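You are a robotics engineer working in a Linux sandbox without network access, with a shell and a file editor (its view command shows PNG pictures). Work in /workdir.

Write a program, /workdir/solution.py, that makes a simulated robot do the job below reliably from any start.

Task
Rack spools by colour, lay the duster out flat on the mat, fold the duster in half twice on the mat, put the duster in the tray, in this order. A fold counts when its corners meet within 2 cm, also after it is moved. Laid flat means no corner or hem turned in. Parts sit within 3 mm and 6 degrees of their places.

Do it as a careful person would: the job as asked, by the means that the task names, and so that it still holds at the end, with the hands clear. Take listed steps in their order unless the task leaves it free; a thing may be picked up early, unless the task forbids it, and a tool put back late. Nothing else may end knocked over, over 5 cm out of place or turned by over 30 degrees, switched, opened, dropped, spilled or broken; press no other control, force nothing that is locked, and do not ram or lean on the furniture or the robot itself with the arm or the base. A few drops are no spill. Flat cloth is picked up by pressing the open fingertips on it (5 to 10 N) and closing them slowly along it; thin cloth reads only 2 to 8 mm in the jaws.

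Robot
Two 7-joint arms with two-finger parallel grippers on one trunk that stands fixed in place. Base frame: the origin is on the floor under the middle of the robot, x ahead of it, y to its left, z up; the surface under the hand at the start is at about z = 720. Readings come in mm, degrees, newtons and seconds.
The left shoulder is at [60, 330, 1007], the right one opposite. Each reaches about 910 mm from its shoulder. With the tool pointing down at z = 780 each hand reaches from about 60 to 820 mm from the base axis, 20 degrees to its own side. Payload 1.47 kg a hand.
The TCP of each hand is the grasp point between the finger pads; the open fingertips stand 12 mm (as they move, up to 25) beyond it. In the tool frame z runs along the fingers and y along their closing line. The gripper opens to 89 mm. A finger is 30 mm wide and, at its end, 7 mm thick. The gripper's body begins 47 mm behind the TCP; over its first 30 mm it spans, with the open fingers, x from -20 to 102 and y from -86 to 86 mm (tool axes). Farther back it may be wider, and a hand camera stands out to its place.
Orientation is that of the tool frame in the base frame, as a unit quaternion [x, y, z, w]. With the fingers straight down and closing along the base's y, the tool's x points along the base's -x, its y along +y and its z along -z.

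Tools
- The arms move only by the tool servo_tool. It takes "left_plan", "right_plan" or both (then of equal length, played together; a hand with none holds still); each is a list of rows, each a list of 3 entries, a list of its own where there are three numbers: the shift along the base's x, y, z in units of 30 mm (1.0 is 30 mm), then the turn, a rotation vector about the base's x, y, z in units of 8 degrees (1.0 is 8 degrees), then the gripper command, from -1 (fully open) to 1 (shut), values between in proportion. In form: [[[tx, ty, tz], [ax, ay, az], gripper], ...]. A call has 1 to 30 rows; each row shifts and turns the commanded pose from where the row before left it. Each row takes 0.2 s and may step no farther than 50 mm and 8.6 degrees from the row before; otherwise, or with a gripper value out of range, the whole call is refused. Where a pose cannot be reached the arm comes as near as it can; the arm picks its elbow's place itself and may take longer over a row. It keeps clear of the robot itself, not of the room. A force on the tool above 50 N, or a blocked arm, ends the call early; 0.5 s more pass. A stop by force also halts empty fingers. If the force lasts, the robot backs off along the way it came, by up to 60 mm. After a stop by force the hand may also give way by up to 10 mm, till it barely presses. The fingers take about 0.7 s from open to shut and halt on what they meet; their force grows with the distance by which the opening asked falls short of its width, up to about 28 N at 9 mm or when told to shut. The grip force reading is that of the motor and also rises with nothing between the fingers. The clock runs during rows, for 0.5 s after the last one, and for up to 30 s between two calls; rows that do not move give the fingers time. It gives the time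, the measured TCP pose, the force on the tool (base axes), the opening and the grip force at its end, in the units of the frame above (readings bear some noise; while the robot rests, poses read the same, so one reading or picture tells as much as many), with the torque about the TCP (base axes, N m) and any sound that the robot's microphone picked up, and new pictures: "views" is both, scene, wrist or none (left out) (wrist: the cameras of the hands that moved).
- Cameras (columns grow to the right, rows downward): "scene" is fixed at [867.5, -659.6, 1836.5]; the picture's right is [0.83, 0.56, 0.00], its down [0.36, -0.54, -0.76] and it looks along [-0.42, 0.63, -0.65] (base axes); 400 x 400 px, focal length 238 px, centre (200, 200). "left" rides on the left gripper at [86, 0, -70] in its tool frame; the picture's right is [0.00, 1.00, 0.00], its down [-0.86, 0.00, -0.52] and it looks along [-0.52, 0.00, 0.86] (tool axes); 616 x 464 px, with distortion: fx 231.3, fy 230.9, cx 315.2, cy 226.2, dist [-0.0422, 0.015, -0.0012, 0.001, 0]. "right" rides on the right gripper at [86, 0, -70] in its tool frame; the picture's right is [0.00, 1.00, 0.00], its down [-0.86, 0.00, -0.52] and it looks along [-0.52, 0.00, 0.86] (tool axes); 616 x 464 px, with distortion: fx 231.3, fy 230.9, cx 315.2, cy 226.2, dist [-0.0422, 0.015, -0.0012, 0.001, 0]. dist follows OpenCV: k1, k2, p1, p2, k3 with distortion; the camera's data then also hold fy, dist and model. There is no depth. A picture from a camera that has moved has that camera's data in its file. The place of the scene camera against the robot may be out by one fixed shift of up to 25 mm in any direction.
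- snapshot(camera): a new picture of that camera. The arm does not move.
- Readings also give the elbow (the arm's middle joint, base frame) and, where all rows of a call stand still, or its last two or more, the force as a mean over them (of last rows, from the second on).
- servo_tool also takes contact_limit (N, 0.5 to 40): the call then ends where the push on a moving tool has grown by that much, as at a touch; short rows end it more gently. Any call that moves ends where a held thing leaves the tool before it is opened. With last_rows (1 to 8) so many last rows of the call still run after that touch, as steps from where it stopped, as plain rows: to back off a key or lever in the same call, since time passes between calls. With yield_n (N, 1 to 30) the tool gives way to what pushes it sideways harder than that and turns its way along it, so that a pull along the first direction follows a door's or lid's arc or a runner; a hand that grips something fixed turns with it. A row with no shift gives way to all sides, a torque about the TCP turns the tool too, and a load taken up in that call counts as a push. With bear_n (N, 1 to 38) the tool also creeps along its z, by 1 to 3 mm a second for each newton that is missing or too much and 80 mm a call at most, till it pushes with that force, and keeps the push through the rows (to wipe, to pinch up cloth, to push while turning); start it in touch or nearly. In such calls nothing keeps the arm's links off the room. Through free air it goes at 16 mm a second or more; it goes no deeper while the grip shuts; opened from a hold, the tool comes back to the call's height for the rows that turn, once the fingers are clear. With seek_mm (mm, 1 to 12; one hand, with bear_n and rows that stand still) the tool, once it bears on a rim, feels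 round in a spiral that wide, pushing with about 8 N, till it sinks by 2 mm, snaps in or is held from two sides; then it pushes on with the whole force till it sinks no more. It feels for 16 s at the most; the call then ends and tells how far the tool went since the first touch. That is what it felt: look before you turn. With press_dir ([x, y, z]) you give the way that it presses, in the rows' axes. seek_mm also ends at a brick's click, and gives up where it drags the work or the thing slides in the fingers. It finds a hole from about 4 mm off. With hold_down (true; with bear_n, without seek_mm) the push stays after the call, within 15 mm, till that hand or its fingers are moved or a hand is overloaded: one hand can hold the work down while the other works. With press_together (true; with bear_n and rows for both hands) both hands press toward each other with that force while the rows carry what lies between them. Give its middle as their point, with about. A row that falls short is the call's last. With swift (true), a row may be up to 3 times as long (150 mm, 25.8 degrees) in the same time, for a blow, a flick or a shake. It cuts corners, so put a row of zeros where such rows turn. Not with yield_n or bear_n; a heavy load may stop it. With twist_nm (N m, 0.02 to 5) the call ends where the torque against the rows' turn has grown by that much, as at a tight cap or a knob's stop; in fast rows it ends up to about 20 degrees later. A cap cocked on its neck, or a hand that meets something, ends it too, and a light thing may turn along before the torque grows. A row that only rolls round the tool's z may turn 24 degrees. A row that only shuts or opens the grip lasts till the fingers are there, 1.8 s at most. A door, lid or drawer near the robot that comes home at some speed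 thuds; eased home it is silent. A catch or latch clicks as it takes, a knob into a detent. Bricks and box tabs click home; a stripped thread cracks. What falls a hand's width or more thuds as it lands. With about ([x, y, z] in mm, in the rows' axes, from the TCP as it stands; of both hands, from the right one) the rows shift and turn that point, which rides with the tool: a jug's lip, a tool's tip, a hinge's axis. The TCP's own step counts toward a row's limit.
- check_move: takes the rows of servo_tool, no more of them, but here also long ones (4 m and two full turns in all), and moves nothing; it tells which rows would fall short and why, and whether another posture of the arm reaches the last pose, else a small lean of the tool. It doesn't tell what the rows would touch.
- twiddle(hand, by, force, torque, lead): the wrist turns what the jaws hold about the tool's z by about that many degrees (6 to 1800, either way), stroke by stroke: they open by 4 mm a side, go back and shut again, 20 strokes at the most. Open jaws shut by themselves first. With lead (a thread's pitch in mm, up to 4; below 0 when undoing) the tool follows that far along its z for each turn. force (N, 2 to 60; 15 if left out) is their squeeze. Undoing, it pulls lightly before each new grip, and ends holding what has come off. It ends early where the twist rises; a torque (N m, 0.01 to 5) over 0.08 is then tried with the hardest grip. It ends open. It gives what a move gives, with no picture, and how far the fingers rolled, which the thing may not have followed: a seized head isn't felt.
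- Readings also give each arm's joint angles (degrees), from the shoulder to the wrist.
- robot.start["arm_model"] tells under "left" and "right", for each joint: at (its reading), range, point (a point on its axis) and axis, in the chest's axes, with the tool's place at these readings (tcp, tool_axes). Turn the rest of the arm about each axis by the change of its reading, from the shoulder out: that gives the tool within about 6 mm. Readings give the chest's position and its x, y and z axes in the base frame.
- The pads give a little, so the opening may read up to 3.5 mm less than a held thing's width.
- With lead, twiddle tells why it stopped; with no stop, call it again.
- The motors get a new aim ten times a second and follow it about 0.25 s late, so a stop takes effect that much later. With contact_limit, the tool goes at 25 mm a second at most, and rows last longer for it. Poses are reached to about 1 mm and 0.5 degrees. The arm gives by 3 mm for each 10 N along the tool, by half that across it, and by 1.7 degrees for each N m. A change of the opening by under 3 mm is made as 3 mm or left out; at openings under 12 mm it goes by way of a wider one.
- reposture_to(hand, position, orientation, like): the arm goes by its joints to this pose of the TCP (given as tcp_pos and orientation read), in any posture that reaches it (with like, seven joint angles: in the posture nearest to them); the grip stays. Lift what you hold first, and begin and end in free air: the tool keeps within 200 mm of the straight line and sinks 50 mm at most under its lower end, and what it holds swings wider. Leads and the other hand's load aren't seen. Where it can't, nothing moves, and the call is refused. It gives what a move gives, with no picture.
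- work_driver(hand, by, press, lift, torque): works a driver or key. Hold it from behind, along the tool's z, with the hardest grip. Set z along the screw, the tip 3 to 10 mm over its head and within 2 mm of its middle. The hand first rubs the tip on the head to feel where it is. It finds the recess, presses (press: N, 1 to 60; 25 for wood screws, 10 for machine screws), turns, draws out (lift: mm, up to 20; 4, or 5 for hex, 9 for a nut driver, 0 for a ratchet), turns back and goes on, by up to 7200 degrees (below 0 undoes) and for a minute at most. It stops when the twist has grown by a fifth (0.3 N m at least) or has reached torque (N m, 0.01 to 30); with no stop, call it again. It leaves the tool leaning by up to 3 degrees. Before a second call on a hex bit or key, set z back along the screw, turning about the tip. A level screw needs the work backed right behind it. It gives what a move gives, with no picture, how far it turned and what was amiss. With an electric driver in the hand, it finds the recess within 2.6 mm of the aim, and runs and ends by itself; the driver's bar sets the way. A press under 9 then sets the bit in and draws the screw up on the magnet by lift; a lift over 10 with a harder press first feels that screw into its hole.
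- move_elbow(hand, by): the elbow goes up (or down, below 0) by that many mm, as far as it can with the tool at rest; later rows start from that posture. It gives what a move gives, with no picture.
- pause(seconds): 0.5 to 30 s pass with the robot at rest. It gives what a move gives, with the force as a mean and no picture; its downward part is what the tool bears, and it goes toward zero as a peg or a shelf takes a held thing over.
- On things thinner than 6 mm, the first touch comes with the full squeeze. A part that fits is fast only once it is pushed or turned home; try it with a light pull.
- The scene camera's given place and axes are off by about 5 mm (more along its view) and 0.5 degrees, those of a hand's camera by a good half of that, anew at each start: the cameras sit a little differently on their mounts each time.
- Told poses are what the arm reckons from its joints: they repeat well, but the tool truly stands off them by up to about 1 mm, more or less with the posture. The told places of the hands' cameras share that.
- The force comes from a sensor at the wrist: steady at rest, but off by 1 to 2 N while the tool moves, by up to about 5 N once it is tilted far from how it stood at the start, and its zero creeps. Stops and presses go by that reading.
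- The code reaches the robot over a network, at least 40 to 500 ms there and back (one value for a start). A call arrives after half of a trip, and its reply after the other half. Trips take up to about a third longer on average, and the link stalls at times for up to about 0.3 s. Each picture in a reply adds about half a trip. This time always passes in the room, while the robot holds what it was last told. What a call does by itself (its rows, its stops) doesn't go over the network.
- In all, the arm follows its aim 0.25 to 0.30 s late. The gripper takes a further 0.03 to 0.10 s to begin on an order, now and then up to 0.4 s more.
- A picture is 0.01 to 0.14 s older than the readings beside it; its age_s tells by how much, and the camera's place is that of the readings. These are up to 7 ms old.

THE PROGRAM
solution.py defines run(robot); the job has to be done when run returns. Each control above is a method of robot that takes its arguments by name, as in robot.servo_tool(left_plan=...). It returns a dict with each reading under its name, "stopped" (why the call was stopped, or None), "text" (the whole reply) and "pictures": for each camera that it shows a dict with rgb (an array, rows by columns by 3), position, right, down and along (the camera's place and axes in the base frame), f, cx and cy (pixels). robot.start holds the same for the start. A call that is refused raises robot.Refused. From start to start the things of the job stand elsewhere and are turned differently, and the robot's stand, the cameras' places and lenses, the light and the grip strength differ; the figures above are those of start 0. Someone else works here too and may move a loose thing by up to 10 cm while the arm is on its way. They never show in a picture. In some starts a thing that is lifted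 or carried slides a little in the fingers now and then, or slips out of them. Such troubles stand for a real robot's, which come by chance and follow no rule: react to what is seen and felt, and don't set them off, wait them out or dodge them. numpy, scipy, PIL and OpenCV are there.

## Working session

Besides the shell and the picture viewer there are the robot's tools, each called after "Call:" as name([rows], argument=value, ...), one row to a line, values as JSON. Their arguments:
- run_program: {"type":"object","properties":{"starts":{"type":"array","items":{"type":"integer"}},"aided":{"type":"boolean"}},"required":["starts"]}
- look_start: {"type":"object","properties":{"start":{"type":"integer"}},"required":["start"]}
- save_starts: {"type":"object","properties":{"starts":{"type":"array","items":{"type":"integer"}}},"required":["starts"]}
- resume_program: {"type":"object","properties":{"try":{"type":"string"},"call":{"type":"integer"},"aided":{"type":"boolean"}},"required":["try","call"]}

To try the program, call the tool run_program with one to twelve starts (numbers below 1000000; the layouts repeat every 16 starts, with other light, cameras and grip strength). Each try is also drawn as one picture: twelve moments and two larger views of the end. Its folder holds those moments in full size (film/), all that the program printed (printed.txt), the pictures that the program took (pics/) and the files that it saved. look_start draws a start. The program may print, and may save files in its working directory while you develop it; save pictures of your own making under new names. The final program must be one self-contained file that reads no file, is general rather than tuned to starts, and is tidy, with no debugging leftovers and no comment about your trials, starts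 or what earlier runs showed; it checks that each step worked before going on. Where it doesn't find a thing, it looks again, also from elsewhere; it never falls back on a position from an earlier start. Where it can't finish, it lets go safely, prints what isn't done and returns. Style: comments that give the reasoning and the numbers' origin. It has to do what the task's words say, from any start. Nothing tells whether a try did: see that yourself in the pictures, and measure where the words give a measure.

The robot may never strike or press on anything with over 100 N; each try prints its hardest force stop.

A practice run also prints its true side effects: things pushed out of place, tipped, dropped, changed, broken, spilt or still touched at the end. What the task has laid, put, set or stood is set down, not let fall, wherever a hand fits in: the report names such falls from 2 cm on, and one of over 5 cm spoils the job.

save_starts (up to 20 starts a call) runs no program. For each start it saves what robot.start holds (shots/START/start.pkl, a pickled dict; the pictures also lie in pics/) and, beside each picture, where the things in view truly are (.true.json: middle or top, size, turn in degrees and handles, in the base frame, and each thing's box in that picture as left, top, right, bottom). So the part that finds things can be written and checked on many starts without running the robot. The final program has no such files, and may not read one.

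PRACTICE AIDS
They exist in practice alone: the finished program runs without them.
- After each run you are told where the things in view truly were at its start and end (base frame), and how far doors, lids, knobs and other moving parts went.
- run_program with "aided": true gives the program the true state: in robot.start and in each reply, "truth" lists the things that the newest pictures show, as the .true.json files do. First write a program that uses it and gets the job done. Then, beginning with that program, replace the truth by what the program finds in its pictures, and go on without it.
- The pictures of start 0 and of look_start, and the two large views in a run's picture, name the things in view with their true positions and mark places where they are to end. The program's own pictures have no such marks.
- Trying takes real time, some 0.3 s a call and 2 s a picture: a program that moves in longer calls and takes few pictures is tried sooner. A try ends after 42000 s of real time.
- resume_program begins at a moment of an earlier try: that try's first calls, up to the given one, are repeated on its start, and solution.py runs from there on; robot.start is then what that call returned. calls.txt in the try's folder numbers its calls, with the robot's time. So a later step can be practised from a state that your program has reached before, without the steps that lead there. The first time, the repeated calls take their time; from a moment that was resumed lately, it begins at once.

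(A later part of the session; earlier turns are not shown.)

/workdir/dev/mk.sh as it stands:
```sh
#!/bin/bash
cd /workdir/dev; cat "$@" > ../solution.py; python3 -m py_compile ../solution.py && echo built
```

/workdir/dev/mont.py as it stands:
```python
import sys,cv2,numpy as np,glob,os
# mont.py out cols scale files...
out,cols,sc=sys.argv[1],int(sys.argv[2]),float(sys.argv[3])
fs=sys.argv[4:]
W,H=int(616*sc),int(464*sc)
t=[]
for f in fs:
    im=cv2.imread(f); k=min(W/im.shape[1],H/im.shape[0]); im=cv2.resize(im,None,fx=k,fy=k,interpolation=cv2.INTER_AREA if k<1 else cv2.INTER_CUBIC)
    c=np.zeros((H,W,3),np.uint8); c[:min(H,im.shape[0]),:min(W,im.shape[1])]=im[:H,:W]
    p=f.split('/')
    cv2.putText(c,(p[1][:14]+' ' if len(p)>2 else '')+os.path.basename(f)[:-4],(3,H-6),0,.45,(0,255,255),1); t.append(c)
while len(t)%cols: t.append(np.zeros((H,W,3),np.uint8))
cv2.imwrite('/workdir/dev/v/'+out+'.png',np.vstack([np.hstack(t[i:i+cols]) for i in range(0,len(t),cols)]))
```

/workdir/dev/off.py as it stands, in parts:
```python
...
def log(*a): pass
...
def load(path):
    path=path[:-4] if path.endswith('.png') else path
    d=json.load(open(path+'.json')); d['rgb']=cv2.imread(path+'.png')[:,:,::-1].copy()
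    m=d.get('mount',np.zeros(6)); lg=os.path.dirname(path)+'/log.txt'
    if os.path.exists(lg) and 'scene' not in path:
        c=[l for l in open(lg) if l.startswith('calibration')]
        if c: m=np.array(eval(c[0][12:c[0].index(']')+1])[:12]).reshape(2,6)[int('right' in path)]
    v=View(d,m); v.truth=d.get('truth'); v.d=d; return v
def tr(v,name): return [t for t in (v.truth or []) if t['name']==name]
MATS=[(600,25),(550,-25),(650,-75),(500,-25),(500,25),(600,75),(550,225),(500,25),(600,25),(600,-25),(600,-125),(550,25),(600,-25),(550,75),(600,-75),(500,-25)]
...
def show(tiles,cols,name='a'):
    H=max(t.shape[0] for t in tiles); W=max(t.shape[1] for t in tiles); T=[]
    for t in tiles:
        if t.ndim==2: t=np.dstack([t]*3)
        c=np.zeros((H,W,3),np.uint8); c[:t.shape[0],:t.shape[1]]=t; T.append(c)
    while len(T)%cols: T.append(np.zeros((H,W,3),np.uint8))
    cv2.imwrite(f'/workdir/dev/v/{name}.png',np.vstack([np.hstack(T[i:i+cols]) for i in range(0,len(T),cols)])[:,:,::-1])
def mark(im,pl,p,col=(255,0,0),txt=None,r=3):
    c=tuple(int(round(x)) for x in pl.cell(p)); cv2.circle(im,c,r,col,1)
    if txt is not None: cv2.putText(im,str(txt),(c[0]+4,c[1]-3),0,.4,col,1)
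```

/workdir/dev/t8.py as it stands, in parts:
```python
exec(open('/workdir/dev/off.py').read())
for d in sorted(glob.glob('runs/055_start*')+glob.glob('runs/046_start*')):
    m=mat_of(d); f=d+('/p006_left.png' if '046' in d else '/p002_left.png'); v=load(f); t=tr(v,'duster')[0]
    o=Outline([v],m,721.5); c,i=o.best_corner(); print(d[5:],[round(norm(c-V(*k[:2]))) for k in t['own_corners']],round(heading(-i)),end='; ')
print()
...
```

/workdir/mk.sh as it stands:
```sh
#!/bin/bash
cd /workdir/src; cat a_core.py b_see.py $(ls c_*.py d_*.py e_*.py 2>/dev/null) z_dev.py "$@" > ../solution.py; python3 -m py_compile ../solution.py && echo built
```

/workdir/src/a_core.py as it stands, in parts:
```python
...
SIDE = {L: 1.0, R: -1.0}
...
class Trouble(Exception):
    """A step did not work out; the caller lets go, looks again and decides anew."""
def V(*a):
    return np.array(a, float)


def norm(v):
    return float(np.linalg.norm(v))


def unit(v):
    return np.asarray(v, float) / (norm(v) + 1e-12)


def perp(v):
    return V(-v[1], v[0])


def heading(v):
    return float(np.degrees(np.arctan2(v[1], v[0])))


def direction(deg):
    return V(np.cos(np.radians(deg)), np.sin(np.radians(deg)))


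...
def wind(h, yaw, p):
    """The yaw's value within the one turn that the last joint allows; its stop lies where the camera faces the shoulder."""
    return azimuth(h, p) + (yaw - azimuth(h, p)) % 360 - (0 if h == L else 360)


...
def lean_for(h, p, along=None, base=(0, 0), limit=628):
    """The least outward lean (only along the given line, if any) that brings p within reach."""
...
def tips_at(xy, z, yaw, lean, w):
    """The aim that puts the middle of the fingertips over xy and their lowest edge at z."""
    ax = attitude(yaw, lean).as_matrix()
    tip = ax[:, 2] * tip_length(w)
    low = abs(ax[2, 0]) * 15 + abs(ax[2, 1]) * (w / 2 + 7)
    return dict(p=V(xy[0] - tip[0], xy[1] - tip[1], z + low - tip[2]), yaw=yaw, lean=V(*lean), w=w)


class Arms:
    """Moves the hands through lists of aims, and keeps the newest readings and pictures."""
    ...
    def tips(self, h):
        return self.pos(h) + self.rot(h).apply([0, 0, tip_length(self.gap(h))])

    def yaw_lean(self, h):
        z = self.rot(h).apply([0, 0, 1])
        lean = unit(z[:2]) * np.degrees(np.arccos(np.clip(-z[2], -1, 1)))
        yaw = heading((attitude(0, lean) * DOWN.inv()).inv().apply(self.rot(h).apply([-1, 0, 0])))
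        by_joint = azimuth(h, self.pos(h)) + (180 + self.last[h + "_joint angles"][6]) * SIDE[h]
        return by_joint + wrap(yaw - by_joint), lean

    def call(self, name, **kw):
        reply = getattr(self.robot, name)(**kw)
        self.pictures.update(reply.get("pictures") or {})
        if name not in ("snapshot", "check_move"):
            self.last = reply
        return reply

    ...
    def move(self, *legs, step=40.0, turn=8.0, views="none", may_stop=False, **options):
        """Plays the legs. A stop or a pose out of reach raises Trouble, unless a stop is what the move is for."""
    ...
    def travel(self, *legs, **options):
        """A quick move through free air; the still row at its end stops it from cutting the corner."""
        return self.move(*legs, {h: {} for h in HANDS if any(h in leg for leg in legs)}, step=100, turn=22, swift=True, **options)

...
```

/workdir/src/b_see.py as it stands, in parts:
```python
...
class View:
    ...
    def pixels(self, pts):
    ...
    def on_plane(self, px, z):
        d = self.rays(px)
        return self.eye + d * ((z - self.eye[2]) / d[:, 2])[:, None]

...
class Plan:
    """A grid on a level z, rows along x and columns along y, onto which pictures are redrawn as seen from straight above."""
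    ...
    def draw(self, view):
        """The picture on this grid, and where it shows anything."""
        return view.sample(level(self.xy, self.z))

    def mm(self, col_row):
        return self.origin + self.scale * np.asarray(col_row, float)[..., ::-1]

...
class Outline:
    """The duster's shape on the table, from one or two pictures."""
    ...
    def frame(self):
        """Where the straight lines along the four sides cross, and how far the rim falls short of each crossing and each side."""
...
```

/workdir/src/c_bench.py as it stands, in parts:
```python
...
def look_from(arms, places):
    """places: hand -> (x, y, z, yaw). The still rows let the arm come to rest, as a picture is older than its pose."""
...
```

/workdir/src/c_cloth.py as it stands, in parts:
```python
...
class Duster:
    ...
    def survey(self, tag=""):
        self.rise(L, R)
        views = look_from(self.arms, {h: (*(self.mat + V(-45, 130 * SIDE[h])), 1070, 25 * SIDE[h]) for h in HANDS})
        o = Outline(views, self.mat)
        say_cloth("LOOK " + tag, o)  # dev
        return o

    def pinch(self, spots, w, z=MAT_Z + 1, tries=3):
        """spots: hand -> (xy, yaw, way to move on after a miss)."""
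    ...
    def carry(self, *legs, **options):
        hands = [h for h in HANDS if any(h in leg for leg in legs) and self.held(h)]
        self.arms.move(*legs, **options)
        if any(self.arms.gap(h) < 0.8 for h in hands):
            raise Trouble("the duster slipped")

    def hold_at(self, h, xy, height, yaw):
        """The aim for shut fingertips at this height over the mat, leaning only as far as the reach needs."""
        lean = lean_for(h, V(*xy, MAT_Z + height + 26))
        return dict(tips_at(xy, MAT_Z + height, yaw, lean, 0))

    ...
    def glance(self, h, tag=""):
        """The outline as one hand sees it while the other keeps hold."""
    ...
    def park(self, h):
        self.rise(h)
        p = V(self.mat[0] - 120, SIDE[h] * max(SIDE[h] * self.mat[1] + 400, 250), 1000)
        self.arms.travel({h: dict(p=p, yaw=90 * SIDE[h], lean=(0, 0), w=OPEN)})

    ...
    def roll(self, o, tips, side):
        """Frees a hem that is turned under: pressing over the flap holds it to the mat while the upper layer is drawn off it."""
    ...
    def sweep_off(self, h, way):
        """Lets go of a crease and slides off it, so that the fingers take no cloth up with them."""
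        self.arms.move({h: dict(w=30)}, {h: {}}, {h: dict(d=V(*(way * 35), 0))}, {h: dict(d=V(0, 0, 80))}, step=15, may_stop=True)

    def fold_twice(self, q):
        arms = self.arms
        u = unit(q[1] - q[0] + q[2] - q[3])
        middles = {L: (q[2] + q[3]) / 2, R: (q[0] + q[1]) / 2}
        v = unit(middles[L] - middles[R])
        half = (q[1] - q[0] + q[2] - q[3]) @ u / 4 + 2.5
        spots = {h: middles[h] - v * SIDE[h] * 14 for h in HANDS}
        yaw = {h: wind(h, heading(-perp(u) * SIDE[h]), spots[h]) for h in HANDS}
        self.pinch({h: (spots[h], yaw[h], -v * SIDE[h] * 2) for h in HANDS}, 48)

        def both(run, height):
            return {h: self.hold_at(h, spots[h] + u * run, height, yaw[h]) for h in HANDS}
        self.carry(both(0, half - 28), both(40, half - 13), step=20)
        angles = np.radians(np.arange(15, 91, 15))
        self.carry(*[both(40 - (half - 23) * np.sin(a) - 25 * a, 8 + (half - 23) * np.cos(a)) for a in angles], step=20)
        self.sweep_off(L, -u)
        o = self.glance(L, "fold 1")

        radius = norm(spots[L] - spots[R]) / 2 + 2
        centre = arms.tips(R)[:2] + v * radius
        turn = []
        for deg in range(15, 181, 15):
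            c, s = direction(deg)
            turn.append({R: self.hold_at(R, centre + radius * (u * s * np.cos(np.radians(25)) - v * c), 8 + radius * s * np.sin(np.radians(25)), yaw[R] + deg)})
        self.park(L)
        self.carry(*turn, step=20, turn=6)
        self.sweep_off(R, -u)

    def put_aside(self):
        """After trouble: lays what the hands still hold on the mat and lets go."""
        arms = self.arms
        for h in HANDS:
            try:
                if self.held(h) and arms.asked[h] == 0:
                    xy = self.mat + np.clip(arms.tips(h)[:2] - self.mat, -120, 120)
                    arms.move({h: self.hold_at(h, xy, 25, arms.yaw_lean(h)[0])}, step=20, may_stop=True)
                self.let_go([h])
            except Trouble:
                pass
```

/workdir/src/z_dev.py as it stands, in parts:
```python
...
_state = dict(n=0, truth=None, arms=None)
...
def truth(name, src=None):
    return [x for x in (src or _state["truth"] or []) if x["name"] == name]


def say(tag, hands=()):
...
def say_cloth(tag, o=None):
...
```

View /workdir/dev/v/a.png

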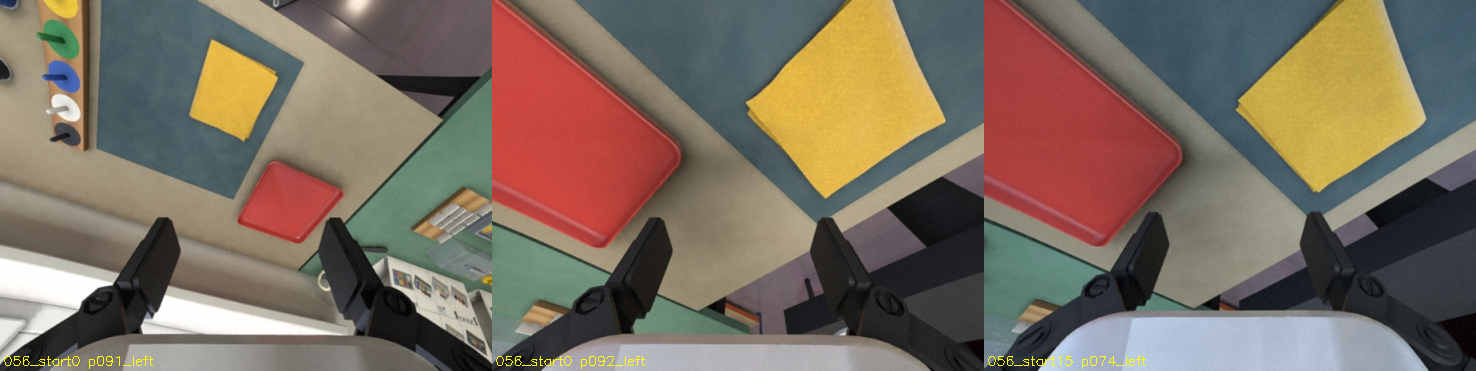

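```bash
cd /workdir; cat > src/e_tray.py <<'E'


TRAY_SIDE, TRAY_RIM_Z, TRAY_FLOOR_Z = 225.0, 742.0, 724.0


def tray_in(view, mat):
    """The red square in this picture, drawn at the height of its rim: centre and turn. None if it isn't seen whole."""
    plan = Plan(mat + V(50, 250), (330, 450), TRAY_RIM_Z, 1.5)
    rgb, clear = plan.draw(view)
    c = cv2.GaussianBlur(rgb, (0, 0), 1.0).astype(np.float32) + 4
    red = clear & (c[..., 0] - c[..., 1] > 0.28 * c.sum(-1))
    for rim in cv2.findContours(red.astype(np.uint8), cv2.RETR_EXTERNAL, cv2.CHAIN_APPROX_NONE)[0]:
        centre, size, turn = cv2.minAreaRect(plan.mm(rim[:, 0]).astype(np.float32))
        if max(abs(V(*size) - TRAY_SIDE)) < 25:
            return V(*centre), (turn + 45) % 90 - 45
    return None


def look_down(arms, xy, z):
    """The left camera's picture of this spot from nearly straight above."""
    return look_from(arms, {L: (*(xy + V(0, 30)), z, 90)})[0]


def find_tray(arms, mat):
    for place in ((60, 300), (0, 150), (0, 450), (100, 0)):
        rough = tray_in(look_down(arms, mat + place, 1080), mat)
        if rough and (tray := tray_in(look_down(arms, rough[0], 980), mat)):
            say(f"tray {rough[0].round(1)} {tray[0].round(1)} {tray[1]:.1f}")  # dev
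            return tray
    raise Trouble("the tray is not in sight")


def stow(cloth, q, tray, height=60):
    arms = cloth.arms
    way = unit(q[2] - q[0])
    spot = q[2] - way * 25
    yaw = wind(L, heading(-way), spot)
    cloth.pinch({L: (spot, yaw, -way * 2)}, 84)
    goal = tray + way * (norm(q[2] - q[0]) / 2 - 25 + 5)
    path = unit(goal - spot)
    cloth.carry({L: cloth.hold_at(L, spot + path * 20, height, yaw)}, {L: cloth.hold_at(L, goal - path * 70, height, yaw)},
                {L: cloth.hold_at(L, goal - path * 20, height / 2, yaw)}, {L: cloth.hold_at(L, goal, 8, yaw)}, step=15)
    cloth.sweep_off(L, way * 0.3)
E
cat > src/r2.py <<'E'


def start_up(robot):
    arms = Arms(robot)
    _state["arms"] = arms
    arms.call("snapshot", camera="scene")
    mat = V(*truth("mat")[0]["top"])
    return arms, Duster(arms, mat)


def run(robot):
    arms, cloth = start_up(robot)
    try:
        tray, turn = find_tray(arms, cloth.mat)
        o = Outline([look_down(arms, cloth.mat + V(-70, 80), 950)], cloth.mat, 727)
        say_cloth("packet", o)
        stow(cloth, o.frame()[0], tray)
        o = Outline([look_down(arms, tray, 950)], cloth.mat, 728)
        say_cloth("stowed", o)
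        q, gaps, dents = o.frame()
        say(f"sides {np.linalg.norm(q - np.roll(q, -1, 0), axis=1).round()} gaps {gaps.round()} dents {dents.round()}")
        look_from(arms, {L: (*(tray + V(40, 40)), 850, 45)})
    except Trouble as e:
        say("TROUBLE " + str(e), HANDS)
E
./mk.sh r2.py
```

```text
built
```

Call:
resume_program(try="056_start0", call=92, aided=true)

```text
start 0: the program ran to its end; ended at 302 s after 13 calls; force stops 0; side effects: none; picture: runs/057_start0/film.png
truly, at the start (base frame, mm): spool middle [555.0, -374.0, 746.0], turned -101.0 degrees; spool middle [434.0, -334.0, 746.0], turned -98.0 degrees; spool middle [573.0, -455.0, 746.0], turned 7.0 degrees; spool middle [548.0, -297.0, 746.0], turned 128.0 degrees; spool middle [487.0, -427.0, 746.0], turned 179.0 degrees; spool middle [679.0, -333.0, 746.0], turned 95.0 degrees; duster middle [516.0, 349.0, 737.0], its own corners [[547.0, 467.0, 721.0], [516.0, 372.0, 720.0], [438.0, 277.0, 721.0], [550.0, 338.0, 721.0]], 26% lying open; mat top [600.0, 25.0, 723.0], turned -90.0 degrees; duster tray top [730.0, 350.0, 724.0], turned -90.0 degrees; spool rack middle [605.0, -205.0, 749.0], turned -90.0 degrees
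truly, at the end (base frame, mm): spool middle [555.0, -374.0, 746.0], turned -101.0 degrees; spool middle [434.0, -334.0, 746.0], turned -98.0 degrees; spool middle [573.0, -455.0, 746.0], turned 7.0 degrees; spool middle [548.0, -297.0, 746.0], turned 128.0 degrees; spool middle [487.0, -427.0, 746.0], turned 179.0 degrees; spool middle [679.0, -333.0, 746.0], turned 95.0 degrees; duster middle [740.0, 348.0, 731.0], its own corners [[798.0, 413.0, 737.0], [792.0, 408.0, 725.0], [797.0, 418.0, 754.0], [795.0, 412.0, 752.0]], 24% lying open; mat top [600.0, 25.0, 723.0], turned -90.0 degrees; duster tray top [730.0, 350.0, 724.0], turned -90.0 degrees; tray middle [730.0, 350.0, 731.0], turned -90.0 degrees; magnifying glass middle [785.0, 672.0, 729.0], turned -70.0 degrees; mug middle [915.0, 642.0, 767.0], turned -50.0 degrees; spool rack middle [605.0, -205.0, 749.0], turned -90.0 degrees
```

```bash
cd /workdir; cat runs/057_start0/log.txt; ls runs/057_start0 | tr '\n' ' '; python3 dev/mont.py a 3 0.8 $(ls runs/057_start0/p0*_left.png | tail -n 3)
```

```text
[4 t=274] tray [731.  352.2] [731.  351.5] 0.0
[5 t=277] packet area 21.0 open 0.27 top 736 [[602,165,724],[601,169,724],[610,162,730],[608,159,728]]
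[9 t=287] pinch w84 | l [592, 153, 748] y222 l0,-0 F[-0.6, 2.2, 7.1] g8.4
[12 t=299] stowed area 19.4 open 0.24 top 754 [[798,413,737],[792,408,725],[797,418,754],[795,412,752]]
[12 t=299] sides [153. 128. 138. 144.] gaps [10.  1.  6.  1.] dents [ 4. 37. 39.  4.]
calls.txt film film.png log.txt p002_scene.json p002_scene.png p003_left.json p003_left.png p004_left.json p004_left.png p005_left.json p005_left.png p012_left.json p012_left.png p013_left.json p013_left.png pics printed.txt solution.py 
```

View /workdir/dev/v/a.png

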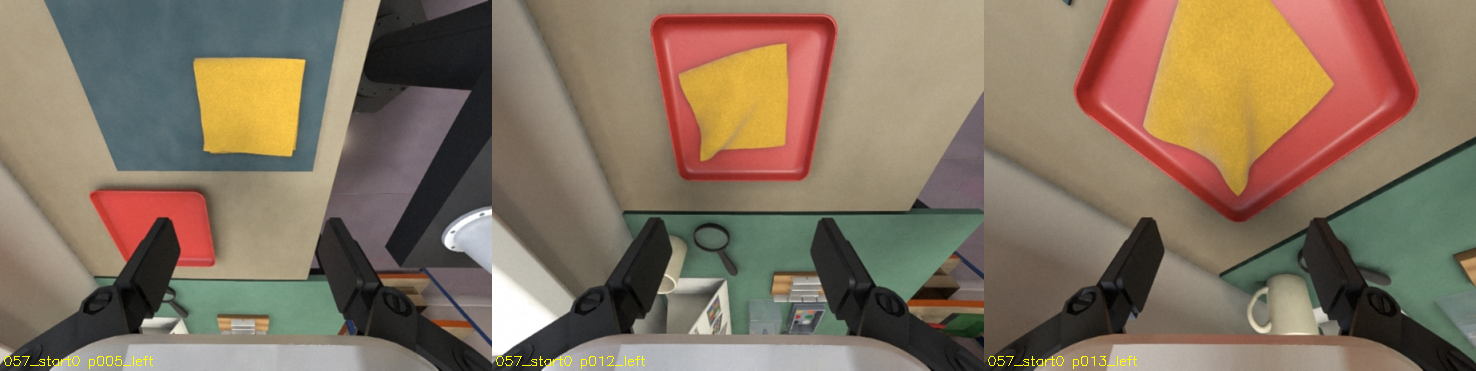

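```bash
cd /workdir; python3 - <<'E'
s=open('src/e_tray.py').read()
i=s.index('def stow')
s=s[:i]+'''def stow(cloth, q, tray, height=55):
    arms = cloth.arms
    centre, radius = q.mean(0), norm(q[2] - q[0]) / 2 - 25
    first = heading(q[0] - q[2])
    spot = q[0] - direction(first) * 25
    yaw = wind(L, first + 180, spot)
    cloth.pinch({L: (spot, yaw, -direction(first) * 2)}, 84)
    turn = (45 - first) % 360
    swing = [{L: cloth.hold_at(L, centre + direction(first + a) * (radius + 10), height, yaw + a)} for a in np.linspace(0, turn, 13)]
    cloth.carry(*swing, step=15, turn=6)
    goal = tray + direction(45) * (radius + 5)
    path = unit(goal - arms.tips(L)[:2])
    yaw += turn
    arms.call("snapshot", camera="scene"); say_cloth("swung")  # dev
    cloth.carry({L: cloth.hold_at(L, goal - path * 70, height, yaw)},
                {L: cloth.hold_at(L, goal - path * 20, height / 2, yaw)}, {L: cloth.hold_at(L, goal, 8, yaw)}, step=15)
    cloth.sweep_off(L, direction(45) * 0.3)
'''
open('src/e_tray.py','w').write(s)
E
sed -i 's/look_from(arms, {L: (\*(tray + V(40, 40)), 850, 45)})/look_from(arms, {L: (*(tray + V(-40, -40)), 850, 225)})/' src/r2.py; ./mk.sh r2.py
```

```text
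built
```

Call:
resume_program(try="056_start0", call=92, aided=true)

```text
start 0: the program ran to its end; ended at 315 s after 16 calls; force stops 0; side effects: none; picture: runs/058_start0/film.png
truly, at the start (base frame, mm): spool middle [555.0, -374.0, 746.0], turned -101.0 degrees; spool middle [434.0, -334.0, 746.0], turned -98.0 degrees; spool middle [573.0, -455.0, 746.0], turned 7.0 degrees; spool middle [548.0, -297.0, 746.0], turned 128.0 degrees; spool middle [487.0, -427.0, 746.0], turned 179.0 degrees; spool middle [679.0, -333.0, 746.0], turned 95.0 degrees; duster middle [516.0, 349.0, 737.0], its own corners [[547.0, 467.0, 721.0], [516.0, 372.0, 720.0], [438.0, 277.0, 721.0], [550.0, 338.0, 721.0]], 26% lying open; mat top [600.0, 25.0, 723.0], turned -90.0 degrees; duster tray top [730.0, 350.0, 724.0], turned -90.0 degrees; spool rack middle [605.0, -205.0, 749.0], turned -90.0 degrees
truly, at the end (base frame, mm): spool middle [555.0, -374.0, 746.0], turned -101.0 degrees; spool middle [434.0, -334.0, 746.0], turned -98.0 degrees; spool middle [573.0, -455.0, 746.0], turned 7.0 degrees; spool middle [548.0, -297.0, 746.0], turned 128.0 degrees; spool middle [487.0, -427.0, 746.0], turned 179.0 degrees; spool middle [679.0, -333.0, 746.0], turned 95.0 degrees; duster middle [743.0, 354.0, 732.0], its own corners [[681.0, 282.0, 729.0], [687.0, 274.0, 733.0], [696.0, 282.0, 729.0], [692.0, 282.0, 729.0]], 25% lying open; mat top [600.0, 25.0, 723.0], turned -90.0 degrees; duster tray top [730.0, 350.0, 724.0], turned -90.0 degrees; tray middle [730.0, 350.0, 731.0], turned -90.0 degrees; spool rack middle [605.0, -205.0, 749.0], turned -90.0 degrees; magnifying glass middle [785.0, 672.0, 729.0], turned -70.0 degrees; mug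 middle [915.0, 642.0, 767.0], turned -50.0 degrees
```

```bash
cd /workdir; cat runs/058_start0/log.txt; python3 dev/mont.py a 3 0.8 $(ls runs/058_start0/p0*_left.png | tail -n 3)
```

```text
[4 t=274] tray [731.  352.2] [731.  351.5] 0.0
[5 t=277] packet area 21.0 open 0.27 top 736 [[602,165,724],[601,169,724],[610,162,730],[608,159,728]]
[9 t=290] pinch w84 | l [482, 50, 749] y43 l1,-0 F[-0.1, 0.4, 8.2] g2.8
[12 t=300] swung open 0.11 top 813 [[528,179,724],[543,172,724],[519,168,725],[515,168,724]]
[15 t=311] stowed area 19.5 open 0.25 top 762 [[681,282,729],[687,274,733],[696,282,729],[692,282,729]]
[15 t=311] sides [159. 134. 130. 144.] gaps [13. 10.  1.  2.] dents [ 5. 35. 11.  3.]
```

View /workdir/dev/v/a.png

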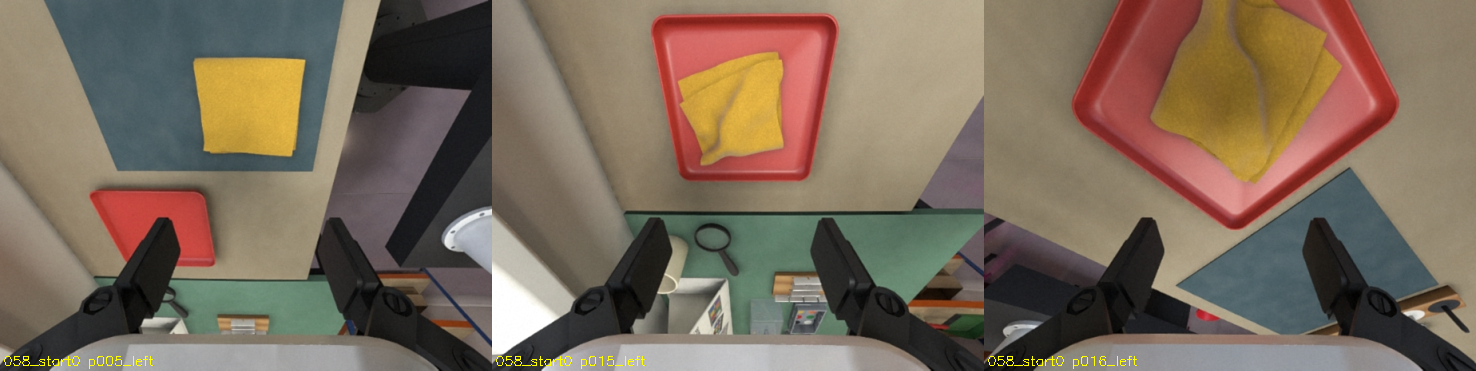

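```bash
cd /workdir; python3 - <<'E'
s=open('src/e_tray.py').read()
i=s.index('def stow')
s=s[:i]+'''def stow(cloth, q, tray, height=50):
    arms = cloth.arms
    way = unit(q[2] - q[0])
    spot = q[2] - way * 23
    yaw = wind(L, heading(-way), spot)
    cloth.pinch({L: (spot, yaw, -way * 2)}, 84)
    goal = tray + way * (norm(q[2] - q[0]) / 2 - 25)
    path = unit(goal - spot)
    cloth.carry({L: cloth.hold_at(L, spot + path * 20, height, yaw)}, {L: cloth.hold_at(L, goal - path * 70, height, yaw)},
                {L: cloth.hold_at(L, goal - path * 20, height / 2, yaw)}, {L: cloth.hold_at(L, goal, 5, yaw)}, step=15)
    arms.move({L: dict(w=40)}, {L: {}}, {L: dict(d=V(0, 0, 60))}, step=15)
    look_down(arms, tray, 950); say_cloth("released")
    for back, w0, w1 in ((35, 40, 84), (10, 0, 60)):
        xy = goal - way * back
        lean = lean_for(L, V(*xy, 750), along=way, limit=634)
        arms.travel({L: tips_at(xy, TRAY_FLOOR_Z + 70, yaw, lean, w0)})
        arms.move({L: tips_at(xy, TRAY_FLOOR_Z + 8, yaw, lean, w0)}, step=8)
        arms.move({L: {}, "rows": 3}, bear_n=4)
        say("bear", [L])
        arms.move({L: dict(w=w1), "rows": 8}, {L: {}}, bear_n=4)
        say("spread", [L])
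        arms.move({L: dict(d=V(0, 0, 60))})
        look_down(arms, tray, 950); say_cloth("spread")
'''
open('src/e_tray.py','w').write(s)
E
cat > src/r2.py <<'E'


def start_up(robot):
    arms = Arms(robot)
    _state["arms"] = arms
    arms.call("snapshot", camera="scene")
    mat = V(*truth("mat")[0]["top"])
    return arms, Duster(arms, mat)


def run(robot):
    arms, cloth = start_up(robot)
    try:
        tray, turn = find_tray(arms, cloth.mat)
        o = Outline([look_down(arms, cloth.mat + V(-70, 80), 950)], cloth.mat, 727)
        say_cloth("packet", o)
        stow(cloth, o.frame()[0], tray)
    except Trouble as e:
        say("TROUBLE " + str(e), HANDS)
E
cat > dev/tray.py <<'E'
exec(open('/workdir/dev/off.py').read())
# tray.py cols files : top views around the duster
T=[]
for f in sys.argv[2:]:
    v=load(f); d=tr(v,'duster')[0]
    pl=Plan(V(*d['centre'][:2]),125,728,0.7); im=pl.draw(v)[0]
    c=np.array(d['own_corners']); sp=np.linalg.norm(c[:,None]-c,axis=2).max()
    for i,p in enumerate(c): mark(im,pl,v.on_plane(v.pixels(p),728)[0],(0,0,255),txt=f'{i}')
    cv2.putText(im,os.path.dirname(f).split('/')[-1]+' '+os.path.basename(f)[1:4]+f" spread {sp:.0f} top {d['top_z']:.0f}",(3,im.shape[0]-6),0,.45,(255,255,255),1)
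    T.append(im)
show(T,int(sys.argv[1]))
E
./mk.sh r2.py
```

```text
built
```

Call:
resume_program(try="056_start0", call=92, aided=true)

```text
start 0: the program ran to its end; ended at 333 s after 24 calls; force stops 0; side effects: none; picture: runs/059_start0/film.png
truly, at the start (base frame, mm): spool middle [555.0, -374.0, 746.0], turned -101.0 degrees; spool middle [434.0, -334.0, 746.0], turned -98.0 degrees; spool middle [573.0, -455.0, 746.0], turned 7.0 degrees; spool middle [548.0, -297.0, 746.0], turned 128.0 degrees; spool middle [487.0, -427.0, 746.0], turned 179.0 degrees; spool middle [679.0, -333.0, 746.0], turned 95.0 degrees; duster middle [516.0, 349.0, 737.0], its own corners [[547.0, 467.0, 721.0], [516.0, 372.0, 720.0], [438.0, 277.0, 721.0], [550.0, 338.0, 721.0]], 26% lying open; mat top [600.0, 25.0, 723.0], turned -90.0 degrees; duster tray top [730.0, 350.0, 724.0], turned -90.0 degrees; spool rack middle [605.0, -205.0, 749.0], turned -90.0 degrees
truly, at the end (base frame, mm): spool middle [555.0, -374.0, 746.0], turned -101.0 degrees; spool middle [434.0, -334.0, 746.0], turned -98.0 degrees; spool middle [573.0, -455.0, 746.0], turned 7.0 degrees; spool middle [548.0, -297.0, 746.0], turned 128.0 degrees; spool middle [487.0, -427.0, 746.0], turned 179.0 degrees; spool middle [679.0, -333.0, 746.0], turned 95.0 degrees; duster middle [744.0, 338.0, 728.0], its own corners [[817.0, 384.0, 727.0], [812.0, 404.0, 725.0], [816.0, 394.0, 735.0], [816.0, 386.0, 729.0]], 25% lying open; mat top [600.0, 25.0, 723.0], turned -90.0 degrees; duster tray top [729.0, 351.0, 724.0], turned -90.0 degrees; tray middle [729.0, 351.0, 731.0], turned -90.0 degrees; magnifying glass middle [785.0, 672.0, 729.0], turned -70.0 degrees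; spool rack middle [605.0, -205.0, 749.0], turned -90.0 degrees; mug middle [915.0, 642.0, 767.0], turned -50.0 degrees
```

```bash
cd /workdir; cat runs/059_start0/log.txt; python3 dev/tray.py 4 $(ls runs/059_start0/p0*_left.png | tail -n 4)
```

```text
[4 t=274] tray [731.  352.2] [731.  351.5] 0.0
[5 t=277] packet area 21.0 open 0.27 top 736 [[602,165,724],[601,169,724],[610,162,730],[608,159,728]]
[9 t=288] pinch w84 | l [594, 153, 748] y222 l0,0 F[0.2, 0.7, 7.3] g3.8
[12 t=299] released open 0.24 top 755 [[798,410,732],[783,419,726],[795,414,748],[796,408,742]]
[15 t=305] bear | l [761, 378, 753] y222 l0,-0 F[0.5, -0.5, 1.3] g40.2
[16 t=309] spread | l [762, 379, 741] y222 l0,-0 F[-0.3, 0.0, 2.9] g84.0
[18 t=314] spread open 0.25 top 741 [[800,405,730],[791,424,725],[796,414,735],[796,405,732]]
[21 t=320] bear | l [778, 395, 753] y223 l3,3 F[0.5, -0.2, 0.6] g0.0
[22 t=329] spread | l [779, 395, 749] y222 l3,3 F[0.0, 0.0, 3.2] g60.5
[24 t=333] spread open 0.25 top 742 [[817,384,727],[812,404,725],[816,394,735],[816,386,729]]
```

View /workdir/dev/v/a.png

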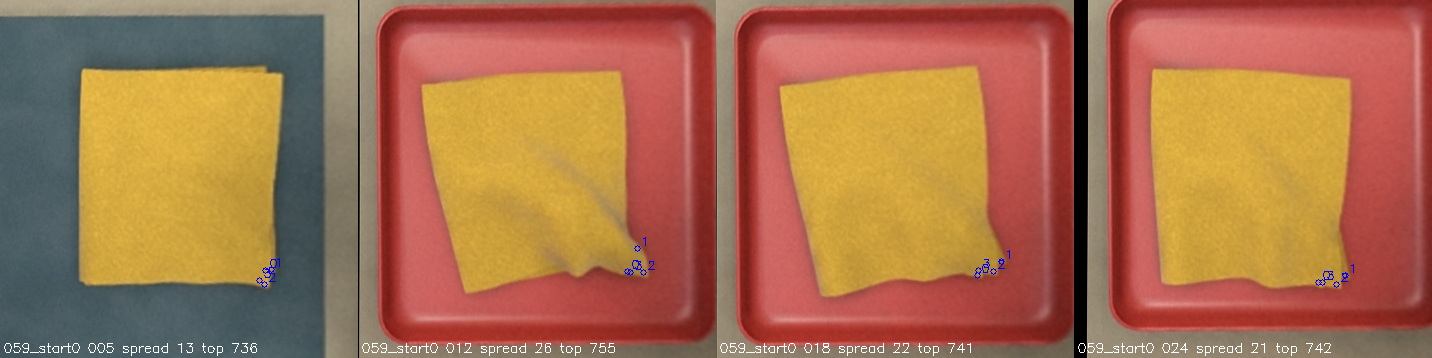

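```bash
cd /workdir; grep -h "FLAT\|fold" runs/056_start{0,1,15}/log.txt | cut -c1-150; python3 - <<'E'
exec(open('/workdir/dev/off.py').read())
for m in sorted(set(MATS)):
    p=V(m[0]+5,m[1]-100,757); l=lean_for(L,p); p2=V(m[0]-25,m[1]-80,757)
    print(m,l.round(),lean_for(L,p2).round(), 'C', lean_for(L,V(m[0]+186,m[1]+376,757)).round(), 'R', lean_for(R,V(m[0]+5,m[1]-100,757)).round())
E
```

```text
[78 t=220] FLAT
[86 t=247] fold 1 area 38.0 open 0.49 top 749 [[604,164,727],[601,168,727],[600,-105,725],[608,-105,724]]
[91 t=264] LOOK folded area 20.6 open 0.27 top 736 [[602,165,724],[601,169,724],[610,162,730],[608,159,728]]
[61 t=158] FLAT
[73 t=195] fold 1 area 38.1 open 0.49 top 747 [[560,115,730],[559,113,724],[554,-162,724],[554,-155,729]]
[78 t=212] LOOK folded area 20.3 open 0.27 top 741 [[557,118,725],[559,113,724],[562,123,729],[560,117,725]]
[56 t=152] FLAT
[68 t=196] fold 1 area 36.5 open 0.49 top 746 [[513,122,731],[513,119,728],[512,-154,724],[511,-142,725]]
[73 t=214] LOOK folded area 20.1 open 0.27 top 745 [[512,124,726],[513,119,725],[518,116,732],[514,107,729]]
(500, -25) [0. 0.] [0. 0.] C [0. 0.] R [0. 0.]
(500, 25) [0. 0.] [0. 0.] C [0. 0.] R [0. 0.]
(550, -25) [0. 0.] [0. 0.] C [0. 0.] R [0. 0.]
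(550, 25) [0. 0.] [0. 0.] C [0. 0.] R [0. 0.]
(550, 75) [0. 0.] [0. 0.] C [0. 0.] R [0. 0.]
(550, 225) [0. 0.] [0. 0.] C [6. 2.] R [0. 0.]
(600, -125) [ 14. -14.] [ 7. -7.] C [ 8. -1.] R [0. 0.]
(600, -75) [ 7. -7.] [ 1. -1.] C [ 6. -0.] R [0. 0.]
(600, -25) [ 2. -1.] [0. 0.] C [6. 0.] R [0. 0.]
(600, 25) [0. 0.] [0. 0.] C [8. 1.] R [0. 0.]
(600, 75) [0. 0.] [0. 0.] C [8. 1.] R [0. 0.]
(650, -75) [ 15. -13.] [ 8. -7.] C [20. -1.] R [0. 0.]
```

```bash
cd /workdir; cp src/c_cloth.py dev/c_cloth_056.py; python3 - <<'E'
s=open('src/c_cloth.py').read()
i=s.index('    def fold_twice'); j=s.index('    def put_aside')
s=s[:i]+'''    def fold_twice(self, q):
        arms = self.arms
        u = unit(q[1] - q[0] + q[2] - q[3])
        middles = {L: (q[2] + q[3]) / 2, R: (q[0] + q[1]) / 2}
        v = unit(middles[L] - middles[R])
        half = (q[1] - q[0] + q[2] - q[3]) @ u / 4 + 2.5
        spots = {h: middles[h] - v * SIDE[h] * 14 for h in HANDS}
        yaw = {h: wind(h, heading(perp(u)), spots[h]) for h in HANDS}
        self.pinch({h: (spots[h], yaw[h], -v * SIDE[h] * 2) for h in HANDS}, 48)

        def both(run, height):
            return {h: self.hold_at(h, spots[h] + u * run, height, yaw[h]) for h in HANDS}
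        self.carry(both(0, half - 28), both(-165, half - 13), step=20)
        angles = np.radians(np.arange(15, 91, 15))
        self.carry(*[both(-165 + (half - 23) * np.sin(a) + 25 * a, 8 + (half - 23) * np.cos(a)) for a in angles], step=20)
        self.sweep_off(R, u)
        o = self.glance(R, "fold 1")

        radius = norm(spots[L] - spots[R]) / 2 + 2
        centre = arms.tips(L)[:2] - v * radius
        turn = []
        for deg in range(15, 181, 15):
            c, s = direction(deg)
            turn.append({L: self.hold_at(L, centre + radius * (v * c - u * s * np.cos(np.radians(25))), 8 + radius * s * np.sin(np.radians(25)), yaw[L] + deg)})
        self.park(R)
        self.carry(*turn, step=20, turn=6)
        self.sweep_off(L, u)

'''+s[j:]
open('src/c_cloth.py','w').write(s)
s=open('src/e_tray.py').read()
i=s.index('def stow')
s=s[:i]+'''def stow(cloth, q, tray, height=45):
    arms = cloth.arms
    way = unit(q[2] - q[0])
    spot = q[2] - way * 22
    yaw = wind(L, heading(-way), spot)
    cloth.pinch({L: (spot, yaw, -way * 2)}, 84)
    goal = tray + way * (norm(q[2] - q[0]) / 2 - 22)
    path = unit(goal - spot)
    cloth.carry({L: cloth.hold_at(L, spot + path * 20, height, yaw)}, {L: cloth.hold_at(L, goal - path * 70, height, yaw)},
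                {L: cloth.hold_at(L, goal - path * 20, height / 2, yaw)}, {L: cloth.hold_at(L, goal, 5, yaw)}, step=15)
    arms.move({L: dict(w=40)}, {L: {}}, {L: dict(d=V(0, 0, 60))}, step=15)
    look_down(arms, tray, 950); say_cloth("released")
'''
open('src/e_tray.py','w').write(s)
E
cat > src/r2.py <<'E'


def start_up(robot):
    arms = Arms(robot)
    _state["arms"] = arms
    arms.call("snapshot", camera="scene")
    mat = V(*truth("mat")[0]["top"])
    arms.mount = dict(zip(HANDS, np.reshape(MOUNTS[(int(mat[0]), int(mat[1]))], (2, 6))))
    return arms, Duster(arms, mat)


def run(robot):
    arms, cloth = start_up(robot)
    try:
        cloth.fold_twice(cloth.survey().frame()[0])
        tray, turn = find_tray(arms, cloth.mat)
        o = Outline([look_down(arms, cloth.mat + V(-70, -60), 950)], cloth.mat, 727)
        say_cloth("packet", o)
        stow(cloth, o.frame()[0], tray)
    except Trouble as e:
        say("TROUBLE " + str(e), HANDS)
E
python3 - <<'E'
exec(open('/workdir/dev/off.py').read())
M={}
for s in (0,1,15,10):
    c=[l for l in open(f'runs/056_start{s}/log.txt') if l.startswith('calibration')][0]
    M[MATS[s]]=eval(c[12:c.index(']')+1])[:12]
open('src/r2.py','a').write(f"\n\nMOUNTS = {M}\n")
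E
./mk.sh r2.py
```

```text
built
```

Call:
resume_program(try="056_start0", call=78, aided=true)

```text
start 0: the program ran to its end; ended at 304 s after 26 calls; force stops 0; side effects: none; picture: runs/060_start0/film.png
truly, at the start (base frame, mm): spool middle [555.0, -374.0, 746.0], turned -101.0 degrees; spool middle [434.0, -334.0, 746.0], turned -98.0 degrees; spool middle [573.0, -455.0, 746.0], turned 7.0 degrees; spool middle [548.0, -297.0, 746.0], turned 128.0 degrees; spool middle [487.0, -427.0, 746.0], turned 179.0 degrees; spool middle [679.0, -333.0, 746.0], turned 95.0 degrees; duster middle [516.0, 349.0, 737.0], its own corners [[547.0, 467.0, 721.0], [516.0, 372.0, 720.0], [438.0, 277.0, 721.0], [550.0, 338.0, 721.0]], 26% lying open; mat top [600.0, 25.0, 723.0], turned -90.0 degrees; duster tray top [730.0, 350.0, 724.0], turned -90.0 degrees; spool rack middle [605.0, -205.0, 749.0], turned -90.0 degrees
truly, at the end (base frame, mm): spool middle [555.0, -374.0, 746.0], turned -101.0 degrees; spool middle [434.0, -334.0, 746.0], turned -98.0 degrees; spool middle [573.0, -455.0, 746.0], turned 7.0 degrees; spool middle [548.0, -297.0, 746.0], turned 128.0 degrees; spool middle [487.0, -427.0, 746.0], turned 179.0 degrees; spool middle [679.0, -333.0, 746.0], turned 95.0 degrees; duster middle [736.0, 340.0, 729.0], its own corners [[690.0, 263.0, 733.0], [692.0, 261.0, 733.0], [693.0, 253.0, 727.0], [694.0, 253.0, 727.0]], 25% lying open; mat top [600.0, 25.0, 723.0], turned -90.0 degrees; duster tray top [730.0, 350.0, 724.0], turned -90.0 degrees; tray middle [730.0, 350.0, 731.0], turned -90.0 degrees; spool rack middle [605.0, -205.0, 749.0], turned -90.0 degrees; magnifying glass middle [785.0, 672.0, 729.0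], turned -70.0 degrees; mug middle [915.0, 642.0, 767.0], turned -50.0 degrees
```

Call:
resume_program(try="056_start1", call=61, aided=true)

```text
start 1: the program ran to its end; ended at 245 s after 30 calls; force stops 0; side effects: none; picture: runs/061_start1/film.png
truly, at the start (base frame, mm): spool middle [497.0, -447.0, 746.0], turned 165.0 degrees; spool middle [385.0, -355.0, 746.0], turned -16.0 degrees; spool middle [783.0, -370.0, 746.0], turned -13.0 degrees; spool middle [495.0, -372.0, 746.0], turned -16.0 degrees; spool middle [385.0, -494.0, 746.0], turned 31.0 degrees; spool middle [656.0, -367.0, 746.0], turned 25.0 degrees; duster middle [410.0, 348.0, 737.0], its own corners [[468.0, 441.0, 721.0], [402.0, 365.0, 721.0], [420.0, 306.0, 767.0], [471.0, 401.0, 721.0]], 31% lying open; mat top [550.0, -25.0, 723.0], turned -90.0 degrees; duster tray top [680.0, 300.0, 724.0], turned -90.0 degrees; spool rack middle [555.0, -255.0, 749.0], turned -90.0 degrees; tray middle [680.0, 300.0, 731.0], turned -90.0 degrees
truly, at the end (base frame, mm): spool middle [497.0, -447.0, 746.0], turned 165.0 degrees; spool middle [385.0, -355.0, 746.0], turned -16.0 degrees; spool middle [783.0, -370.0, 746.0], turned -13.0 degrees; spool middle [495.0, -372.0, 746.0], turned -16.0 degrees; spool middle [385.0, -494.0, 746.0], turned 31.0 degrees; spool middle [656.0, -367.0, 746.0], turned 25.0 degrees; duster middle [683.0, 291.0, 729.0], its own corners [[624.0, 227.0, 733.0], [625.0, 223.0, 728.0], [634.0, 202.0, 730.0], [637.0, 201.0, 725.0]], 26% lying open; mat top [550.0, -25.0, 723.0], turned -90.0 degrees; duster tray top [680.0, 300.0, 724.0], turned -90.0 degrees; tray middle [680.0, 300.0, 731.0], turned -90.0 degrees; spool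 rack middle [555.0, -255.0, 749.0], turned -90.0 degrees; magnifying glass middle [735.0, 622.0, 729.0], turned -70.0 degrees; mug middle [865.0, 592.0, 767.0], turned -50.0 degrees
```

```bash
cd /workdir; cat runs/060_start0/log.txt runs/061_start1/log.txt | cut -c1-200; F=""; for r in 060_start0 061_start1; do F="$F $(ls runs/$r/p0*_right.png | tail -n 1) $(ls runs/$r/p0*_left.png | tail -n 2)"; done; python3 dev/tray.py 3 $F
```

```text
[3 t=223] LOOK  area 78.3 open 0.98 top 730 [[746,157,724],[458,167,724],[456,-102,724],[749,-114,726]]
[7 t=238] pinch w48 | l [604, 147, 749] y87 l0,-0 F[-0.3, -0.3, 6.9] g2.4 | r [606, -91, 749] y-272 l0,0 F[-1.1, 0.8, 7.6] g2.4
[11 t=252] fold 1 area 40.4 open 0.49 top 747 [[481,162,725],[476,162,726],[476,-109,726],[480,-109,726]]
[17 t=273] tray [730.2 350.8] [730.2 350.8] 0.0
[18 t=276] packet area 20.4 open 0.25 top 738 [[474,-102,731],[476,-103,730],[478,-111,724],[480,-110,724]]
[22 t=290] pinch w84 | l [606, 12, 748] y223 l0,0 F[-1.8, 1.4, 6.6] g3.1
[26 t=304] released open 0.25 top 745 [[690,263,733],[692,261,733],[693,253,727],[694,253,727]]
[3 t=161] LOOK  area 78.3 open 0.99 top 731 [[701,123,728],[409,116,724],[404,-157,728],[698,-151,728]]
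[7 t=175] pinch w48 | l [556, 103, 749] y91 l0,-0 F[-2.0, -1.0, 6.7] g2.3 | r [552, -137, 749] y-269 l0,0 F[-0.7, 0.5, 8.1] g0.0
[11 t=186] pinch w53 | r [552, -135, 749] y-269 l0,0 F[-0.6, 0.4, 7.1] g2.3
[15 t=200] fold 1 area 40.3 open 0.48 top 749 [[428,118,724],[426,114,727],[425,-158,726],[430,-153,724]]
[21 t=220] tray [679.5 300. ] [679.5 300.8] 0.0
[22 t=222] packet area 20.5 open 0.26 top 739 [[419,-143,731],[421,-142,725],[427,-159,726],[430,-153,724]]
[26 t=232] pinch w84 | l [558, -37, 747] y221 l0,0 F[-1.4, 2.5, 6.2] g3.1
[30 t=245] released open 0.26 top 748 [[624,227,733],[625,223,728],[634,202,730],[637,201,725]]
```

View /workdir/dev/v/a.png

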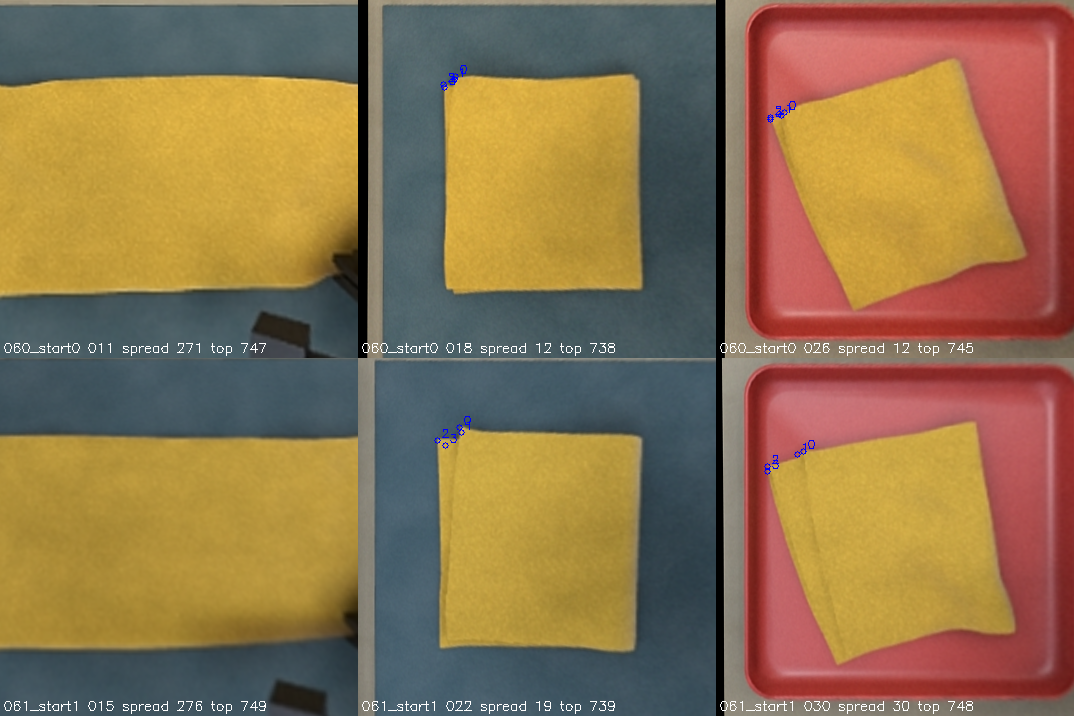

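```bash
cd /workdir; sed -n '60,80p' runs/061_start1/calls.txt | tr '\n' ';'; cat > src/r4.py <<'E'


def offs(tag):
    a = _state["arms"]
    a.call("snapshot", camera="scene")
    d = truth("duster")[0]
    c = np.array(d["own_corners"], float)
    say(f"{tag} top {d['top_z']:.0f} {c.round().astype(int).tolist()}".replace(", ", ","))


def run(robot):
    arms = Arms(robot)
    _state["arms"] = arms
    arms.call("snapshot", camera="scene")
    cloth = Duster(arms, V(*truth("mat")[0]["top"]))
    y0 = arms.yaw_lean(L)[0]
    v = direction(y0); u = -perp(v)
    radius = 122.0
    centre = arms.tips(L)[:2] - v * radius
    say(f"centre {centre}", [L])
    def at(deg, lift=0):
        c, s = direction(deg)
        return {L: cloth.hold_at(L, centre + radius * (v * c - u * s * np.cos(np.radians(25))), 8 + lift + radius * max(s, 0) * np.sin(np.radians(25)), y0 + deg)}
    cloth.park(R)
    cloth.carry(*[at(d) for d in range(15, 166, 15)], step=20, turn=6)
    offs(165)
    for d in (175, 180, 184, 188, 192, 188, 184, 180):
        cloth.carry(at(d), step=20, turn=6)
        offs(d)
    cloth.sweep_off(L, u)
    offs("free")
    look_down(arms, cloth.mat + V(-70, -60), 950)
    c = V(*truth("duster")[0]["own_corners"][0])[:2]
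    for yaw in (45, 90, 135, 225):
        look_from(arms, {L: (*(c + V(20, 20) + 10 * direction(yaw)), 850, yaw)})
E
./mk.sh r4.py
```

```text
60 155.4 s servo_tool;61 157.6 s servo_tool;62 158.8 s pause;63 158.9 s snapshot;64 160.8 s servo_tool;65 164.3 s servo_tool;66 166.1 s servo_tool;67 167.3 s servo_tool;68 174.8 s servo_tool;69 176.2 s servo_tool;70 177.6 s servo_tool;71 178.8 s servo_tool;72 186.4 s servo_tool;73 190.1 s servo_tool;74 193.4 s servo_tool;75 196.7 s servo_tool;76 200.5 s servo_tool;77 202.6 s servo_tool;78 209.2 s servo_tool;79 211.2 s servo_tool;80 214.2 s servo_tool;built
```

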